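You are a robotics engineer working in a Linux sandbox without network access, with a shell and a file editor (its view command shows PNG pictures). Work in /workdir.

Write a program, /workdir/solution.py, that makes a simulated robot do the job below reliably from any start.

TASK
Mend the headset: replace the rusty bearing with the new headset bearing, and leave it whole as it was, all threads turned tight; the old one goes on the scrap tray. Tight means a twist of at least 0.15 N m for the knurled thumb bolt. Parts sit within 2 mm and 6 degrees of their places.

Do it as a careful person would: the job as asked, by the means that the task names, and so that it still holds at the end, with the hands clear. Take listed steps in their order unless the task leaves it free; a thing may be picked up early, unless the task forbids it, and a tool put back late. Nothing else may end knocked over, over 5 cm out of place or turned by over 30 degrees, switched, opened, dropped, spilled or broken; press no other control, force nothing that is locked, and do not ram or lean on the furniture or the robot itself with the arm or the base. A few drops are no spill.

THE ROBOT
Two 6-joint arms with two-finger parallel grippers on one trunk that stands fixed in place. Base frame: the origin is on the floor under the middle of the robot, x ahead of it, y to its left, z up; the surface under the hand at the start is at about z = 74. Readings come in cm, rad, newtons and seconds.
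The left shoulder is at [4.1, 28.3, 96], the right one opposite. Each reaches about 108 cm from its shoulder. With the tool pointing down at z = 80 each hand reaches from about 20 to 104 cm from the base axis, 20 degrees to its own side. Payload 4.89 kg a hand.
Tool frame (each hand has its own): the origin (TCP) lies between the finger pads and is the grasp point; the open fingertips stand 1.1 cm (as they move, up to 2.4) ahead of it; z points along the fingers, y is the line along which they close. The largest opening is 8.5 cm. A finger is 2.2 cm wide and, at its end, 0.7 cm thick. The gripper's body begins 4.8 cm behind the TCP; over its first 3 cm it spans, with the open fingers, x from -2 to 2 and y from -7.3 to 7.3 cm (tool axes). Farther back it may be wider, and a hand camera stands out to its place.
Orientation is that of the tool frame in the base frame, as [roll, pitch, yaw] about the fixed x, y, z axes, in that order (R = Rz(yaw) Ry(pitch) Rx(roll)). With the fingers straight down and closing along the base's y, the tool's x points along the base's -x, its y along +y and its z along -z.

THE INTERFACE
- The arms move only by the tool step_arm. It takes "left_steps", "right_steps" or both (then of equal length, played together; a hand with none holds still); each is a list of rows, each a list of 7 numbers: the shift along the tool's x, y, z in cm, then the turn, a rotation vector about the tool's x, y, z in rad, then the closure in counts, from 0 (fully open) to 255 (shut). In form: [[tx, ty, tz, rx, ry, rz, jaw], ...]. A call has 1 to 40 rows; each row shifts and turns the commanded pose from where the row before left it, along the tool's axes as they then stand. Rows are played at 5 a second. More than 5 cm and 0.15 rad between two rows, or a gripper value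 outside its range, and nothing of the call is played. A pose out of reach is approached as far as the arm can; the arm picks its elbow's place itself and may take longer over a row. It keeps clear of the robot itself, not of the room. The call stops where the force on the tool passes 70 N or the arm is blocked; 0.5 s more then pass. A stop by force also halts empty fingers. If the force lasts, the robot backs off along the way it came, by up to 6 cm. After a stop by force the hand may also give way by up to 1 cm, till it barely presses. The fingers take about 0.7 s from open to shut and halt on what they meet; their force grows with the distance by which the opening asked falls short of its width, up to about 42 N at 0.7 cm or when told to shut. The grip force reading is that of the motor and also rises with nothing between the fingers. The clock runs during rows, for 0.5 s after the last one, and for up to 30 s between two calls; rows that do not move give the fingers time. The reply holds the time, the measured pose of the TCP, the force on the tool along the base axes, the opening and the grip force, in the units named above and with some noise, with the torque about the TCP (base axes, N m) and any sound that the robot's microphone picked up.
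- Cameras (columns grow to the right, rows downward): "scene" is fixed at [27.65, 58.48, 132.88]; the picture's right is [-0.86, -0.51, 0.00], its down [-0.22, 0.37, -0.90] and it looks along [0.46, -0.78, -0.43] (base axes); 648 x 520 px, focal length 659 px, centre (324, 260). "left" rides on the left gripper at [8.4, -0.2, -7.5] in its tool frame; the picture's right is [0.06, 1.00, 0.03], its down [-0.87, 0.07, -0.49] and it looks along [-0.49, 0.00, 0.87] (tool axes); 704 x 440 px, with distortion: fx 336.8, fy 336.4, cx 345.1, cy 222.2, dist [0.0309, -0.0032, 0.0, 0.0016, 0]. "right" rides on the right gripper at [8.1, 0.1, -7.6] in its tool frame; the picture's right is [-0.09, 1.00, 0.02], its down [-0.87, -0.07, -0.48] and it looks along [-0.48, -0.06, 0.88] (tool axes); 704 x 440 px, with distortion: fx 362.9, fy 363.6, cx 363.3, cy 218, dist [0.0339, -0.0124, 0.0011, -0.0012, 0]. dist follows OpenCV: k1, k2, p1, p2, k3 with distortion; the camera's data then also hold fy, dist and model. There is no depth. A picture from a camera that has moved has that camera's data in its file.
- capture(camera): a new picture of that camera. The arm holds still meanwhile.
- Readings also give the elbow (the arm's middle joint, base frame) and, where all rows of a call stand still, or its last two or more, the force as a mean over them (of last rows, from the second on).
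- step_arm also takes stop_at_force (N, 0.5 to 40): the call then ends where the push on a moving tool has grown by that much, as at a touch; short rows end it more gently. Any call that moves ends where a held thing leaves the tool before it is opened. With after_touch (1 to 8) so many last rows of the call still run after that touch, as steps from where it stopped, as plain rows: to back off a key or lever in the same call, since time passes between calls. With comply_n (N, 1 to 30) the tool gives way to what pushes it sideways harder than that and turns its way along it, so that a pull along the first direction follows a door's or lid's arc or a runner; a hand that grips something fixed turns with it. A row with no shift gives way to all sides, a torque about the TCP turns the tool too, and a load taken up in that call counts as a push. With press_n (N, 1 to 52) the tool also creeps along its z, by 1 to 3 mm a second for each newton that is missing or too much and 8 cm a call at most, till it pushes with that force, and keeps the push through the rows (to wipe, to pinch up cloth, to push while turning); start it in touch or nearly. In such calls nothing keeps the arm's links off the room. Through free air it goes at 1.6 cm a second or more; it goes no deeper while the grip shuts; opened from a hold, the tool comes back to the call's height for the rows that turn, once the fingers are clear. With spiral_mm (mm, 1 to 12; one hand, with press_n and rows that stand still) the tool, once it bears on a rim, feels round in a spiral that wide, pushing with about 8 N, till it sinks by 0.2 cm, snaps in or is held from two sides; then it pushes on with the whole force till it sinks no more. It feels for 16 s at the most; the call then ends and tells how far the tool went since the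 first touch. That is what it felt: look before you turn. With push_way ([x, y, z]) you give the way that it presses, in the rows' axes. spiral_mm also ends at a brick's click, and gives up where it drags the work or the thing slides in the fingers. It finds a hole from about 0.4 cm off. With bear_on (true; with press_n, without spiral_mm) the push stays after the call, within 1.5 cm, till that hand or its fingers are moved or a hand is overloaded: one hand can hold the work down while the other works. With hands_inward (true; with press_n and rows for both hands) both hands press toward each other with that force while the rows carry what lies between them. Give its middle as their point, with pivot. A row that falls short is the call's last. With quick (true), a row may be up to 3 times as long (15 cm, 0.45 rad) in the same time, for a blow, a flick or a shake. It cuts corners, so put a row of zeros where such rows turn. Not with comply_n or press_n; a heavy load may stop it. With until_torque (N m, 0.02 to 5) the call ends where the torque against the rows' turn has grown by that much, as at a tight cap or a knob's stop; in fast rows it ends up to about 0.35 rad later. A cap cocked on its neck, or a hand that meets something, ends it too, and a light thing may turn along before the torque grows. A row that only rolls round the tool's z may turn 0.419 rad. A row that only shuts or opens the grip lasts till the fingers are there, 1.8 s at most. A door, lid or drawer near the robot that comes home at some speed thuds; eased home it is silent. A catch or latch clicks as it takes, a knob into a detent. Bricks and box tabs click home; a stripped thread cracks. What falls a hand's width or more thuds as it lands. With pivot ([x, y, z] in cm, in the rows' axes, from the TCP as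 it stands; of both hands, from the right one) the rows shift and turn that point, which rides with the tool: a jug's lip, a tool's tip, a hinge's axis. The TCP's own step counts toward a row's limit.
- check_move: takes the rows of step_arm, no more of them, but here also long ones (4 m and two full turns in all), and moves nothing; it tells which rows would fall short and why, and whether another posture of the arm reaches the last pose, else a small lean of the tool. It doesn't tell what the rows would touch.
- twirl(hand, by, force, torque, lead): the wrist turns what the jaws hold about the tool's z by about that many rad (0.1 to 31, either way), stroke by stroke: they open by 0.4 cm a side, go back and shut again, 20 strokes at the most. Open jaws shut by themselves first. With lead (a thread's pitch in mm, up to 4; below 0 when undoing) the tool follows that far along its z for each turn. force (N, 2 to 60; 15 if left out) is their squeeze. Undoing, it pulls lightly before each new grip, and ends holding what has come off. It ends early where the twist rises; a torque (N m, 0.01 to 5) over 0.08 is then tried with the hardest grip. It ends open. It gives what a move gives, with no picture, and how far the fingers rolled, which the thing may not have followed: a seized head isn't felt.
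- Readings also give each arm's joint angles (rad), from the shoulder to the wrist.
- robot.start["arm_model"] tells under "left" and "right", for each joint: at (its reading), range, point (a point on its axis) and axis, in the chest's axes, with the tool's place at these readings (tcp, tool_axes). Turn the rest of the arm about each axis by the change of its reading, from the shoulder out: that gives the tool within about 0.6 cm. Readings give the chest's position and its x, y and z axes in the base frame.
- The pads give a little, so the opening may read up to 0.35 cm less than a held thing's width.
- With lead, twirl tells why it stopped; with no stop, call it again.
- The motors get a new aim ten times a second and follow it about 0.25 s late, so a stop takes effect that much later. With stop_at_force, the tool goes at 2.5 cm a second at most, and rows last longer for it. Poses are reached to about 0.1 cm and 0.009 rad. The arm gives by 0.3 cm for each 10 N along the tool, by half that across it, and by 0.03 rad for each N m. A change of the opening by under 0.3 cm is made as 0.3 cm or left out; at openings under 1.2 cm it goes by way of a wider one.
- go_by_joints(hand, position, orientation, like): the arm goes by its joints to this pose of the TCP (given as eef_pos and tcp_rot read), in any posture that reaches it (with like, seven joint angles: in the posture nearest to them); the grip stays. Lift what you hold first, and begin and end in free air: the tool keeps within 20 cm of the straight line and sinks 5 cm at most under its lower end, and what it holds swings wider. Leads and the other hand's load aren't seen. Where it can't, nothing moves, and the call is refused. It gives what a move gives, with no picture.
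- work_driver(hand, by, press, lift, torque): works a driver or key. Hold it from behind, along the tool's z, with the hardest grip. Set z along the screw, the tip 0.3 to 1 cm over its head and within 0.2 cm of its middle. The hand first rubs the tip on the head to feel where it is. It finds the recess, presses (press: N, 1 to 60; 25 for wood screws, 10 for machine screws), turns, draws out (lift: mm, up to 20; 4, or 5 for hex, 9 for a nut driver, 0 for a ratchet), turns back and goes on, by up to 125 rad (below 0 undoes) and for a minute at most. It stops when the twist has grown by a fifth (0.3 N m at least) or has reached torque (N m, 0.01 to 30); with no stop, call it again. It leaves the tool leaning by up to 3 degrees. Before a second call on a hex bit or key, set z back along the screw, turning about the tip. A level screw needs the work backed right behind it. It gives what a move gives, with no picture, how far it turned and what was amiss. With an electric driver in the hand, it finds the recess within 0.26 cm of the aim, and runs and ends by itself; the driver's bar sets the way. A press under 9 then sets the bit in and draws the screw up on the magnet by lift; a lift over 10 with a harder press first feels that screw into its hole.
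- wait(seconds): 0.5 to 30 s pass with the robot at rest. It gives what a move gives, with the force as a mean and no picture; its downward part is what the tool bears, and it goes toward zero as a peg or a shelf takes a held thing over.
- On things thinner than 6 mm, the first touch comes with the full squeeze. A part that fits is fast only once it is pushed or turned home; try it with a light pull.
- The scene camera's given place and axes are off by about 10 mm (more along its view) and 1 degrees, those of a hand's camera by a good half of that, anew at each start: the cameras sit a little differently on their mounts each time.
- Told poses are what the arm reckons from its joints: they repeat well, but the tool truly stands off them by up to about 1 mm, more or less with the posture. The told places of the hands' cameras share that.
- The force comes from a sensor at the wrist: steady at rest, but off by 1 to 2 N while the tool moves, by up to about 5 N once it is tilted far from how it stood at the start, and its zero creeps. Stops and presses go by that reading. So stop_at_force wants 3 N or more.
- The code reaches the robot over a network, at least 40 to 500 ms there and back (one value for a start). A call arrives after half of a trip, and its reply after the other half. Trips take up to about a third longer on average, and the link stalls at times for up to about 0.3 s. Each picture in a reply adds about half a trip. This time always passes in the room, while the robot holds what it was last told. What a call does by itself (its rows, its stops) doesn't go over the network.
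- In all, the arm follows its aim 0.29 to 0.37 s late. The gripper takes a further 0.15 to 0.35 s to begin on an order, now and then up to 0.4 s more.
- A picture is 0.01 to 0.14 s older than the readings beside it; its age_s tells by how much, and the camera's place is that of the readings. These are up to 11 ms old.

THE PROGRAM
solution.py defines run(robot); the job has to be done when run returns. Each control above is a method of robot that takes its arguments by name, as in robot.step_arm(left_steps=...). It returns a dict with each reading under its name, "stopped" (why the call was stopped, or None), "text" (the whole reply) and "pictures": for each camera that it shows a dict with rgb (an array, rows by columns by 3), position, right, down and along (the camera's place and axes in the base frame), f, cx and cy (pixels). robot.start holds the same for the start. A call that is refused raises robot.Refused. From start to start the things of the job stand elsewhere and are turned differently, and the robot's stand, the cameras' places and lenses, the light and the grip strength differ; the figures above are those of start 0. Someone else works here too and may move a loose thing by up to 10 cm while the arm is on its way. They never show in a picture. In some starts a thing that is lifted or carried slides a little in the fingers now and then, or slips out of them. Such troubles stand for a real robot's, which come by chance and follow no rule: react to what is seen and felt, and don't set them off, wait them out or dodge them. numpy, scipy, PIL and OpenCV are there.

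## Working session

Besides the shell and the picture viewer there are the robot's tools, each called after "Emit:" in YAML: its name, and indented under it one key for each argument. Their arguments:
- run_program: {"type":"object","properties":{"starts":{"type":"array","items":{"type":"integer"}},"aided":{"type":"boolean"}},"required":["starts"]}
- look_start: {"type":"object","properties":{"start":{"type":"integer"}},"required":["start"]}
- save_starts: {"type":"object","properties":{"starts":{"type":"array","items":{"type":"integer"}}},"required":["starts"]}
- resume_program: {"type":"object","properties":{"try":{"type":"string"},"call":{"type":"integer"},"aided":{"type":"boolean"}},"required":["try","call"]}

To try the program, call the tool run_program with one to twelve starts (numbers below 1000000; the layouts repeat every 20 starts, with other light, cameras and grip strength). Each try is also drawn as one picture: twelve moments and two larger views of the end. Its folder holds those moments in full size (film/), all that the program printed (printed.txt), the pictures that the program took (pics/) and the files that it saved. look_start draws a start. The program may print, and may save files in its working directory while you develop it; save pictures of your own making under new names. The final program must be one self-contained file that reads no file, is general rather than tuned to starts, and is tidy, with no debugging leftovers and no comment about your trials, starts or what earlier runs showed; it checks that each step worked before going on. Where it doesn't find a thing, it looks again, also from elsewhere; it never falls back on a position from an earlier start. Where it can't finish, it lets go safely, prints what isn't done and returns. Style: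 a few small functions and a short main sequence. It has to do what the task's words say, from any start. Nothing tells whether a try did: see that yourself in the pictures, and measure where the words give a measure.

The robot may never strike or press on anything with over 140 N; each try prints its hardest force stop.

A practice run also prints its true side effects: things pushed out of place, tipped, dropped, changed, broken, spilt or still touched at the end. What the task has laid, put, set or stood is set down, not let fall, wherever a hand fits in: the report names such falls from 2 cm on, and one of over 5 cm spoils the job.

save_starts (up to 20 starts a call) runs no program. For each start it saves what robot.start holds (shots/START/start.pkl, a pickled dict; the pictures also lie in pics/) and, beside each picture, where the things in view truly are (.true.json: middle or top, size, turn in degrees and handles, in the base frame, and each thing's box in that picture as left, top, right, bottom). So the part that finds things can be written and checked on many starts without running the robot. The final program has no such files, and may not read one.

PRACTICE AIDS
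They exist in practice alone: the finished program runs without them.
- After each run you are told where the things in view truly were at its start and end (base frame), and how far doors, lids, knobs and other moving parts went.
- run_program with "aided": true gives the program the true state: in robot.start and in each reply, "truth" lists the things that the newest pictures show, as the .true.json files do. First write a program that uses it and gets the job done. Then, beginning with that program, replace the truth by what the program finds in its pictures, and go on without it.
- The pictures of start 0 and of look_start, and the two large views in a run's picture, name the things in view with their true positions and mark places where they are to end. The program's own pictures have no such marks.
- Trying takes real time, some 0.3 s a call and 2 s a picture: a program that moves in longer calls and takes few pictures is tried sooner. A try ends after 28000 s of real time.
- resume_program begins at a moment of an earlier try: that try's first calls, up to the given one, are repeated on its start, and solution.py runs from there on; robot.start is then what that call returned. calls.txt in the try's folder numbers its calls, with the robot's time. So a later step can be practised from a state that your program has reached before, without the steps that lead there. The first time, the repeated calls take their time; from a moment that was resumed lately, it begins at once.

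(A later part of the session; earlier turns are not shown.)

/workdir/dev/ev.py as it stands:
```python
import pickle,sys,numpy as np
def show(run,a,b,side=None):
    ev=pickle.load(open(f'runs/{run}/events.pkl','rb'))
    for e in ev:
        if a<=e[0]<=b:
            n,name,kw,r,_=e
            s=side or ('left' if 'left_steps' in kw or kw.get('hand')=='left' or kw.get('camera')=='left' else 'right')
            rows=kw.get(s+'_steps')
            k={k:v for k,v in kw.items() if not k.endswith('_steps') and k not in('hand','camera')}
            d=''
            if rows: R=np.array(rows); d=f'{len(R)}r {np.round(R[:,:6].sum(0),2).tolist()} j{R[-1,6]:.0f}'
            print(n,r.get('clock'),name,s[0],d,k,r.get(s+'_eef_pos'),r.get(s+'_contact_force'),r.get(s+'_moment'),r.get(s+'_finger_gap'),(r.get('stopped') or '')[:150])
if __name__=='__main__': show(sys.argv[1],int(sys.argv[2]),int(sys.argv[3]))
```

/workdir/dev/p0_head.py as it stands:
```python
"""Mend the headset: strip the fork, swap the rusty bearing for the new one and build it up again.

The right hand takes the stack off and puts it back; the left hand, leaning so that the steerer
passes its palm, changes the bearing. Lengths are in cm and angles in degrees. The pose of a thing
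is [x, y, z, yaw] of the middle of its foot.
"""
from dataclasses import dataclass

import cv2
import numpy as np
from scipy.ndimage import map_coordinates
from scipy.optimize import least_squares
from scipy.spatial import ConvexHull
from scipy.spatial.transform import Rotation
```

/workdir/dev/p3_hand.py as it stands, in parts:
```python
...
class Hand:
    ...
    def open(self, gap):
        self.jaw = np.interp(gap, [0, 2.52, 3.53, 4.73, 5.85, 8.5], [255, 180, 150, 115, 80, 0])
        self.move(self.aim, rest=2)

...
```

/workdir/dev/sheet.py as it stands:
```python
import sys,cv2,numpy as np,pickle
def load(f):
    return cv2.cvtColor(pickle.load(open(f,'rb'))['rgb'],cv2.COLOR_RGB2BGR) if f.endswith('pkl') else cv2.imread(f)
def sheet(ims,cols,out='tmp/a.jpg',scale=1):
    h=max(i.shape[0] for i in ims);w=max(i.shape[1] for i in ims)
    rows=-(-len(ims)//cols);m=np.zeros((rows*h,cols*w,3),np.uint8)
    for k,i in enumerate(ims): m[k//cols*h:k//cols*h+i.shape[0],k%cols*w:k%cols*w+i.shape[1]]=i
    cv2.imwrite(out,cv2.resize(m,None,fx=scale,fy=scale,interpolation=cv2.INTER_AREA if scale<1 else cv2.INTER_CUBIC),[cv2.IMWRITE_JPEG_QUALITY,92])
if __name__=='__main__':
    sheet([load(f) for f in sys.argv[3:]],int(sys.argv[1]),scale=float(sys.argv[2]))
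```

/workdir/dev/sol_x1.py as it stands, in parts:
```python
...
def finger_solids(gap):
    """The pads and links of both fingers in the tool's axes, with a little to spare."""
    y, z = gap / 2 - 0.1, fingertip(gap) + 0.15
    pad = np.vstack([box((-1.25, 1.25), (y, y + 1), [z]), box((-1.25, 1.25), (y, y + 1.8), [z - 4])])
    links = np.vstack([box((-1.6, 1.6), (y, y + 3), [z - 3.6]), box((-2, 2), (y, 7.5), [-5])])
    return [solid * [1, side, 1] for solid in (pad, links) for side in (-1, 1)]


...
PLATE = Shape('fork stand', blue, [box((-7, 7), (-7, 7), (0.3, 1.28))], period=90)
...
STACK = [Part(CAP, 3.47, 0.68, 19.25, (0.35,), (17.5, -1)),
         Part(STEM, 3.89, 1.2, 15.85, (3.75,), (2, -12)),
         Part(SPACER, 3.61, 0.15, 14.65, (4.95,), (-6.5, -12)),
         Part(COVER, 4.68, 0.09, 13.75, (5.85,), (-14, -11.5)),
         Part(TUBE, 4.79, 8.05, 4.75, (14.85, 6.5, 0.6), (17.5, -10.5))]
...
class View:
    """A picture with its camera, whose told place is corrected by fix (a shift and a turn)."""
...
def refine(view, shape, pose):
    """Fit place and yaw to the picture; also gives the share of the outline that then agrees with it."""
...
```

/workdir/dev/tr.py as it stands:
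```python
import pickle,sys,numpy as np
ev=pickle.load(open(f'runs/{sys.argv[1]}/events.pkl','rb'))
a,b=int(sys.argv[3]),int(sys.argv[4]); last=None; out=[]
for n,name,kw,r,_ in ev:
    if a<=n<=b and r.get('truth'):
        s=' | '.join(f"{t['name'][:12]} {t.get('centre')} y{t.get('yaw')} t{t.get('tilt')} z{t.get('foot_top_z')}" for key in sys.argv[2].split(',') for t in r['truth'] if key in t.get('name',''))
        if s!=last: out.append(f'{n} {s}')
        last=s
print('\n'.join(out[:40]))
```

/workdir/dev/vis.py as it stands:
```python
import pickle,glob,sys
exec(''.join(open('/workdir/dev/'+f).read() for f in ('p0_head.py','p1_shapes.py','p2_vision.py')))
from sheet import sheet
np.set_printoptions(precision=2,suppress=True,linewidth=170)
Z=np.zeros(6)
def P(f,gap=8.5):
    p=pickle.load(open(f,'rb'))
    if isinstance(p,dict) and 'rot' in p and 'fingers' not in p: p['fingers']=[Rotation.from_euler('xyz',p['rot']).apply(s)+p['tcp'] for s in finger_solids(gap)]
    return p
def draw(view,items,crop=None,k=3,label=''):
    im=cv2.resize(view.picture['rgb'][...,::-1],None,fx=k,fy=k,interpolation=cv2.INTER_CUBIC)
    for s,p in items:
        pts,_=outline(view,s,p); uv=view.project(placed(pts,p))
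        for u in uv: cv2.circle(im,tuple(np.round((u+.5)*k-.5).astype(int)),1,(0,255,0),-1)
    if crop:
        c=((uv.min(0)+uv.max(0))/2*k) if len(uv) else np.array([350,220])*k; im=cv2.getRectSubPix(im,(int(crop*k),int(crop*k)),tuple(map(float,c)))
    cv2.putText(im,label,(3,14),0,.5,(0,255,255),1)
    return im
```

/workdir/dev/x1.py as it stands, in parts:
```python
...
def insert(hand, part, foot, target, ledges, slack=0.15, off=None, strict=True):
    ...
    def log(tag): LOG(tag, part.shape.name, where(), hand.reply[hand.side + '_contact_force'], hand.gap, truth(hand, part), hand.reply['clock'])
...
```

```bash
cd /workdir && python3 - <<'E'
import pickle,glob,numpy as np
for d in sorted(glob.glob('runs/00[79]_*')):
    ev=pickle.load(open(d+'/events.pkl','rb')); out=[]
    st=[l for l in open(d+'/log.txt') if 'survey' in l][0]; st=np.array([float(x) for x in st.split('[')[2].split(']')[0].split()])
    for i,e in enumerate(ev):
        if e[1]=='twirl' and e[2]['by']<0:
            r=e[3]
            if not out: out.append(f"pre {np.round(np.array(ev[i-1][3]['right_eef_pos'])-st[:3],2)} j6 {ev[i-1][3]['right_joint angles'][6]}")
            b=[t for t in r['truth'] if 'knurled' in t['name']]
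            out.append(f"[{r.get('fingers rolled')}/{r.get('strokes')} {r['clock']-ev[i-1][3]['clock']:.0f}s {np.round(np.array(r['right_eef_pos'])-st[:3],2)} z{b[0]['foot_top_z'][0]-st[2] if b else 0:.2f} {(r['stopped'] or '')[:15]}]")
    print(d[-2:],*out)
E
```

```text
40 pre [-0.1  -0.03 23.12] j6 -0.965 [-11.188/6 64s [ 0.04 -0.09 23.39] z18.06 ] [-12.392/5 66s [-1.000e-02 -8.000e-02  2.366e+01] z18.26 ] [-12.741/5 62s [ 6.00e-02 -2.00e-02  2.44e+01] z18.96 it has come off]
41 pre [-2.000e-02 -1.000e-02  2.317e+01] j6 -1.679 [-13.456/6 72s [-2.00e-02  0.00e+00  2.33e+01] z18.20 ] [-12.566/5 62s [-0.09  0.07 23.61] z18.40 ] [-12.566/5 62s [0.000e+00 2.000e-02 2.437e+01] z19.00 it has come off]
42 pre [ 5.000e-02 -2.000e-02  2.311e+01] j6 -1.246 [-13.963/6 77s [-0.04 -0.13 23.39] z18.26 ] [-12.566/5 66s [ 0.03 -0.11 23.6 ] z18.46 ] [-12.566/5 67s [ 1.000e-02 -1.400e-01  2.388e+01] z18.66 ] [-3.142/2 19s [ 0.03 -0.12 24.37] z19.06 it has come off]
47 pre [-0.06  0.06 23.16] j6 -1.702 [-13.456/6 73s [-2.000e-02 -3.000e-02  2.337e+01] z18.10 ] [-12.566/5 66s [4.00e-02 2.00e-02 2.36e+01] z18.30 ] [-12.566/5 63s [-0.04  0.05 24.38] z19.00 it has come off]
50 pre [ 2.27 -8.4  25.91] j6 -1.705 [0.0/0 3s [ 2.27 -8.4  25.92] z17.95 the jaws are sh] [0.0/0 3s [ 2.27 -8.41 25.91] z17.95 the jaws are sh] [0.0/0 3s [ 2.27 -8.41 25.91] z17.95 the jaws are sh] [0.0/0 3s [ 2.27 -8.41 25.92] z17.95 the jaws are sh]
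52 pre [9.000e-02 1.000e-02 2.308e+01] j6 -1.107 [-14.155/7 74s [ 0.   -0.04 23.36] z18.19 ] [-12.566/5 65s [ 1.000e-02 -1.100e-01  2.356e+01] z18.39 ] [-9.425/4 47s [-0.07 -0.05 24.21] z18.99 it has come off]
54 pre [ 0.06  0.   23.02] j6 -1.239 [-13.963/6 75s [2.000e-02 2.000e-02 2.337e+01] z18.27 ] [-12.566/5 64s [-4.000e-02 -2.000e-02  2.367e+01] z18.47 ] [-9.425/4 48s [3.000e-02 1.000e-02 2.431e+01] z18.97 it has come off]
58 pre [-0.03  0.04 23.1 ] j6 -1.223 [-13.963/6 74s [-0.05  0.06 23.4 ] z18.22 ] [-12.566/5 65s [-3.00e-02  2.00e-02  2.36e+01] z18.42 ] [-10.437/6 71s [ 0.05  0.06 24.33] z19.02 it has come off]
60 pre [2.000e-02 1.000e-02 2.306e+01] j6 -0.96 [-14.312/6 76s [ 0.05  0.03 23.33] z18.17 ] [-12.566/5 67s [1.000e-02 1.000e-02 2.356e+01] z18.37 ] [-10.751/6 75s [ 0.03  0.   23.83] z18.57 ] [-4.887/3 21s [ 0.05 -0.05 24.38] z18.97 it has come off]
61 pre [ 0.03  0.03 23.07] j6 -1.677 [-13.456/6 74s [ 1.000e-02 -4.000e-02  2.336e+01] z18.21 ] [-12.566/5 65s [0.000e+00 1.000e-02 2.369e+01] z18.41 ] [-9.425/4 48s [ 2.000e-02 -2.000e-02  2.439e+01] z19.01 it has come off]
62 pre [-0.05 -0.05 23.04] j6 -1.251 [-13.963/6 76s [ 0.11 -0.03 23.37] z18.28 ] [-12.566/5 67s [-1.000e-02  4.000e-02  2.365e+01] z18.48 ] [-12.566/5 63s [5.000e-02 2.000e-02 2.438e+01] z19.08 it has come off]
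63 pre [-0.05  0.09 23.03] j6 -1.382 [-13.788/6 74s [-0.03  0.03 23.23] z18.19 ] [-12.566/5 64s [-0.1   0.06 23.35] z18.39 ] [-10.437/6 76s [-0.03  0.   23.59] z18.49 ] [-2.304/5 41s [ 0.    0.   23.71] z18.49 it turns too ha]
64 pre [ 0.05 -0.06 23.06] j6 -0.885 [-11.188/6 65s [-0.05  0.03 23.38] z18.14 ] [-12.566/5 67s [-0.04 -0.03 23.73] z18.34 ] [-12.566/5 66s [-0.05 -0.04 24.01] z18.54 ] [-6.283/3 35s [-7.000e-02  1.000e-02  2.453e+01] z19.04 it has come off]
65 pre [ 0.08 -0.04 23.08] j6 -1.391 [-13.806/6 74s [ 1.000e-02 -3.000e-02  2.329e+01] z18.21 ] [-12.566/5 63s [ 0.00e+00 -2.00e-02  2.35e+01] z18.41 ] [-9.425/4 47s [2.000e-02 0.000e+00 2.412e+01] z19.01 it has come off]
66 pre [-7.000e-02 -1.000e-02  2.303e+01] j6 -1.216 [-13.963/6 77s [-1.000e-02 -5.000e-02  2.336e+01] z18.24 ] [-12.566/5 66s [-2.000e-02  0.000e+00  2.356e+01] z18.44 ] [-9.425/4 49s [-0.06 -0.06 24.28] z18.94 it has come off]
67 pre [-0.06  0.08 23.07] j6 -1.705 [-13.456/6 74s [-0.05  0.   23.29] z18.24 ] [-12.566/5 66s [-3.000e-02 -2.000e-02  2.351e+01] z18.44 ] [-12.566/5 64s [-0.04 -0.04 24.34] z19.04 it has come off]
68 pre [-2.000e-02  4.000e-02  2.305e+01] j6 -1.051 [-14.155/6 73s [-0.06  0.03 23.35] z18.26 ] [-12.566/5 66s [ 3.00e-02 -1.00e-02  2.36e+01] z18.46 ] [-9.425/4 47s [ 2.000e-02 -3.000e-02  2.417e+01] z18.96 it has come off]
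70 pre [-7.000e-02 -2.000e-02  2.305e+01] j6 -1.583 [-13.631/6 73s [ 0.05  0.   23.33] z18.23 ] [-12.566/5 65s [ 0.03  0.   23.55] z18.43 ] [-12.566/5 66s [ 0.04 -0.06 23.76] z18.63 ] [-6.283/3 33s [ 2.000e-02 -7.000e-02  2.436e+01] z19.03 it has come off]
```

```bash
cd /workdir && python3 - <<'E'
import pickle,glob,numpy as np
for s in (60,61,62,64,65,67):
    ev=pickle.load(open(f'runs/009_start{s}/events.pkl','rb')); last={}; out=[]; t0=0
    for n,name,kw,r,_ in ev:
        if name=='capture': continue
        for t in r.get('truth',[]):
            k=t['name']
            if k in('head tube','handlebar stem','fork stand'):
                v=t['yaw'] if k!='fork stand' else (*t['centre'][:2],t['yaw'])
                if k in last and v!=last[k]: out.append(f"{n}:{k[-4:]} {v} {'SP' if 'spiral_mm' in kw else 'PR' if 'press_n' in kw else name[:2]}{r['clock']-t0:.0f}")
                last[k]=v
        t0=r['clock']
    print(s,'; '.join(out))
E
grep -h "retry\|locate" runs/009_start65/log.txt; python3 dev/tr.py 009_start65 "spacer" 440 475; python3 dev/tr.py 007_start42 "tube" 160 232;python3 dev/tr.py 007_start52 "tube" 165 240; python3 dev/ev.py 007_start52 215 224 | cut -c1-120
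```

```text
60 76:stem -106.0 SP11; 123:stem -107.0 st2; 131:stem -108.0 SP17; 131:tand (62.9, -7.1, -105.0) SP17; 141:stem -109.0 st2; 186:tube -106.0 SP13; 199:tube -105.0 st2; 208:tube -106.0 PR3; 208:tand (62.9, -7.0, -105.0) PR3; 220:tand (62.9, -7.1, -105.0) st2; 239:tand (62.9, -7.0, -105.0) st2; 246:tube -105.0 st2; 300:tand (62.9, -7.1, -105.0) st3; 312:tube -106.0 st3; 322:tube -105.0 SP10; 341:tube -106.0 st2; 403:tube -105.0 st2; 484:stem -105.0 st2; 488:stem -106.0 SP12; 512:stem -107.0 SP12; 512:tand (62.9, -7.0, -105.0) SP12; 531:tube -118.0 st2; 531:stem -123.0 st2; 533:stem -121.0 st2; 536:stem -118.0 st2; 538:stem -120.0 st2; 540:stem -118.0 st3
61 75:stem -81.0 SP10; 93:tube -78.0 SP9; 130:stem -83.0 SP23; 148:stem -84.0 SP8; 263:tand (52.9, -23.3, -77.0) PR3; 303:tube -79.0 SP11; 326:tube -81.0 SP18; 336:tube -82.0 st2; 406:tube -83.0 st2; 411:tube -77.0 st2; 412:tube -78.0 st1; 417:tube -77.0 SP6; 419:tube -78.0 SP11; 489:stem -77.0 st2; 493:stem -78.0 SP21; 541:stem -72.0 SP8
62 93:stem -92.0 SP10; 297:tube -92.0 SP23; 319:tube -94.0 SP6; 338:tube -95.0 st2; 406:tube -91.0 st2; 414:tube -92.0 SP17; 415:tube -87.0 SP17; 419:tube -86.0 PR3; 444:tube -87.0 PR3; 445:tube -86.0 PR3; 489:stem -91.0 st2; 541:tube -85.0 SP6; 541:stem -92.0 SP6; 544:stem -93.0 tw70
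64 131:stem -110.0 SP16; 308:tube -110.0 st2; 320:tube -111.0 SP10; 339:tube -110.0 st2; 406:tube -108.0 st3; 414:tube -109.0 SP14; 415:tube -110.0 SP6; 489:stem -109.0 st2; 541:tand (50.7, -10.5, -109.0) SP4
65 342:tube -80.0 st2; 409:tube -79.0 st2; 420:tand (57.0, -7.4, -79.0) PR3; 489:tube -78.0 st1; 503:stem -78.0 st2; 560:tube -79.0 SP5; 560:stem -79.0 SP5
67 75:stem -65.0 SP12; 141:stem -64.0 st3; 149:stem -65.0 SP24; 308:tube -63.0 st3; 318:tube -64.0 SP8; 320:tube -65.0 SP12; 406:tube -64.0 st3; 414:tube -65.0 SP7; 487:stem -64.0 st3; 522:stem -63.0 SP8; 526:tand (59.7, -10.1, -64.0) PR3; 550:stem -62.0 st2; 553:stem -63.0 tw75; 553:tand (59.6, -10.1, -64.0) tw75
37 locate bolt holder [ 62.14 -25.54  79.09   0.  ] 1.00
371 locate new bearing [ 76.84   3.55  76.9  -78.71] 1.00
397 locate head tube [ 43.74 -25.72  76.09 -79.67] 0.94
429 locate bearing cover [ 45.42   6.11  76.09 -78.63] 0.93
456 locate spacer [ 43.79  -1.7   76.09 -78.63] 0.98
463 retry the spacer is not in the hand
467 locate spacer [ 42.88  -3.21  76.09 -78.63] 0.00
472 locate spacer [ 45.84   6.96  76.09 -78.63] 0.96
496 locate stem [ 43.25 -10.09  76.09 -78.74] 0.80
520 locate top cap [ 52.73 -26.46  76.09 -78.63] 0.98
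543 locate thumb bolt [ 62.2  -25.7   76.69   0.  ] 0.85
440 headset spac [43.8, -1.6, 76.8] y-77.0 t0 z[76.2, 77.4]
458 headset spac [45.8, 6.8, 76.8] y-73.0 t0 z[76.2, 77.4]
459 headset spac [45.9, 7.0, 76.8] y-73.0 t0 z[76.2, 77.4]
160 head tube [52.5, -25.6, 80.0] y-90.0 t0 z[75.5, 84.5]
219 head tube [55.2, -24.1, 80.0] y-91.0 t0 z[75.5, 84.5]
165 head tube [45.2, -23.3, 80.3] y-93.0 t0 z[75.8, 84.8]
220 head tube [48.3, -18.1, 80.3] y-91.0 t0 z[75.8, 84.8]
215 575.3 step_arm l 2r [0.0, 0.0, 0.0, 0.0, 0.0, 0.0] j92 {} [41.86, 29.96, 112.09] [-0.3, -0.6, -0.7] [0.09, -0.02, -0
216 578.6 step_arm r 11r [-15.55, 14.49, 10.79, 0.0, 0.0, -1.52] j88 {} [45.07, -24.77, 101.27] [0.4, 0.4, 0.0] [-0.04, 
217 580.4 step_arm r 4r [0.0, 0.0, 10.0, 0.0, 0.0, 0.0] j88 {} [45.1, -24.79, 91.28] [-0.9, 0.5, 0.4] [-0.07, -0.14, 0.0
218 None capture r  {} None None None None 
219 584.5 step_arm r 3r [0.0, 0.0, 0.0, 0.0, 0.0, 0.0] j70 {} [45.11, -24.79, 91.29] [-0.8, 0.5, 0.2] [-0.07, -0.15, 0.0
220 586.3 step_arm r 3r [0.12, -0.06, 3.79, 0.0, 0.0, -0.01] j70 {} [45.14, -24.89, 87.5] [-0.4, 0.6, -0.6] [-0.09, -0.0
221 588.0 step_arm r 3r [0.0, 0.0, 1.05, 0.0, 0.0, 0.0] j70 {'stop_at_force': 6} [45.16, -24.87, 86.45] [-0.2, 0.7, 0.3]
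222 589.2 step_arm r 1r [0.04, 0.05, 0.23, 0.0, 0.0, 0.0] j70 {'stop_at_force': 6} [45.1, -24.91, 86.27] [-0.5, 1.3, -0.
223 590.4 step_arm r 1r [-0.0, -0.01, 0.2, 0.0, 0.0, 0.0] j70 {'stop_at_force': 6} [45.08, -24.94, 86.06] [-0.7, 0.7, 0.
224 591.6 step_arm r 1r [-0.03, -0.03, 0.14, 0.0, 0.0, 0.0] j70 {'stop_at_force': 6} [45.16, -24.86, 85.83] [-0.8, 0.5, 
```

```bash
cd /workdir && cat > dev/pics.py <<'E'
import pickle,glob,json,re
from vis import *
def load(run):
    """All captures of a run as (n, side, picture dict with fingers, reply before, truth)"""
    ev=pickle.load(open(f'/workdir/runs/{run}/events.pkl','rb'))
    files=sorted((f for f in glob.glob(f'/workdir/runs/{run}/pics/*.png') if '/000_' not in f),key=lambda f:int(f.split('/')[-1].split('_')[0]))
    out=[];k=0
    for n,name,kw,r,cams in ev:
        if name!='capture': last=r; continue
        s=kw['camera']; p=dict(cams[s]); p['rgb']=cv2.imread(files[k])[...,::-1].copy(); k+=1
        A=Rotation.from_euler('xyz',last[s+'_tcp_rot']).as_matrix()
        p['fingers']=p['hidden']=[q@A.T+last[s+'_eef_pos'] for q in finger_solids(last[s+'_finger_gap'])]
        out.append((n,s,p,last,{t['name']:t for t in r.get('truth',[])}))
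    return out
def surveys(run):
    o=[]
    for l in open(f'/workdir/runs/{run}/log.txt'):
        if ' survey ' in l: o.append([np.array([float(x) for x in m.split()]) for m in re.findall(r'\[(.*?)\]',l)])
    return o
E
cat > tmp/t1.py <<'E'
import sys; sys.path.insert(0,'dev')
from pics import *
for run in ['009_start%d'%s for s in (60,61,62,64,65,67)]:
    ps=load(run); (fix,st),(fl,sl)=surveys(run); a=[];b=[]
    for n,s,p,last,T in ps:
        if s!='right': continue
        d=np.array(last['right_eef_pos'])-st[:3]
        if np.linalg.norm(d[:2])<1.5 and (abs(d[2]-27)<.3 and last['right_grasp_force']<5 or n<13):
            v=View(p,fix); q,sh=refine(v,PLATE,st); a.append(f'{n}:{(q-st)[0]:.2f},{(q-st)[1]:.2f},{(q-st)[3]:.1f}/{sh:.1f}')
            if n<13:
                for part in (STACK[1],STACK[4]):
                    q,sh=refine(v,part.shape,st+[0,0,part.seat,4]); b.append(f'{part.shape.name[-4:]}{(q-st)[3]:.1f}/{sh:.1f}')
    print(run[-2:],*a); print('   ',*b)
E
python3 tmp/t1.py; python3 dev/sheet.py 2 1 start0/pics/000_scene.png runs/009_start61/pics/009_right.png
```

```text
60 8:0.01,-0.01,0.0/0.6 10:-0.00,0.00,-0.0/0.6 12:-0.01,-0.01,-0.0/0.9 445:0.04,-0.03,-0.2/0.9 469:0.00,-0.04,-0.1/0.9 493:0.04,-0.03,-0.1/0.9 517:0.03,-0.02,-0.2/0.9
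    stem-0.1/0.6 tube-1.0/0.6 stem0.2/0.6 tube1.4/0.6 stem0.1/0.6 tube6.4/0.2
61 8:-0.02,0.03,0.1/0.6 10:0.03,0.03,-0.0/0.6 12:-0.01,0.04,0.1/0.8 425:0.06,0.04,-0.0/0.9 474:0.06,0.03,0.0/0.9 498:0.05,0.03,-0.0/0.9 522:0.04,0.04,-0.0/0.9
    stem0.7/0.6 tube-1.7/0.5 stem0.0/0.6 tube0.5/0.6 stem0.0/0.6 tube0.3/0.4
62 8:-0.01,-0.03,-0.1/0.7 10:-0.01,0.00,-0.1/0.6 12:-0.01,0.01,-0.0/0.9 423:0.01,-0.03,-0.0/0.9 450:-0.00,-0.02,0.0/0.9 474:-0.00,-0.01,-0.0/0.9 498:-0.01,-0.01,-0.0/0.9 522:0.01,-0.04,-0.0/0.9
    stem0.4/0.6 tube-1.8/0.6 stem0.2/0.6 tube1.6/0.7 stem0.1/0.6 tube-3.8/0.1
64 8:0.03,0.04,0.3/0.6 10:0.01,0.02,-0.0/0.7 12:-0.01,-0.01,-0.1/0.9 423:0.04,-0.04,-0.1/0.9 450:0.03,-0.03,-0.1/0.9 474:0.02,-0.04,-0.1/0.9 498:0.05,-0.04,-0.1/0.9 522:0.04,-0.04,-0.1/0.9
    stem-0.3/0.6 tube-1.3/0.6 stem-0.3/0.7 tube1.9/0.6 stem0.0/0.6 tube1.5/0.2
65 8:-0.01,0.00,-0.1/0.7 10:0.02,-0.03,0.4/0.5 12:0.01,0.02,-0.1/0.7 426:-0.06,0.03,-0.1/0.9 453:-0.05,0.04,-0.1/0.9 493:-0.02,0.04,-0.1/0.9 517:-0.03,0.05,-0.1/0.9 540:-0.02,0.05,-0.1/0.9
    stem0.3/0.6 tube-1.2/0.6 stem-0.1/0.6 tube1.2/0.6 stem0.1/0.6 tube-0.1/0.4
67 8:-0.00,0.01,0.1/0.8 10:0.00,0.03,-0.0/0.8 12:-0.02,0.00,0.0/0.7 423:-0.00,0.01,-0.0/0.9 447:-0.00,0.01,-0.1/0.9 498:0.01,0.02,0.0/0.9 530:0.01,0.03,-0.0/0.9
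    stem0.2/0.6 tube0.7/0.5 stem-0.1/0.6 tube0.4/0.4 stem-0.2/0.6 tube-1.1/0.5
```

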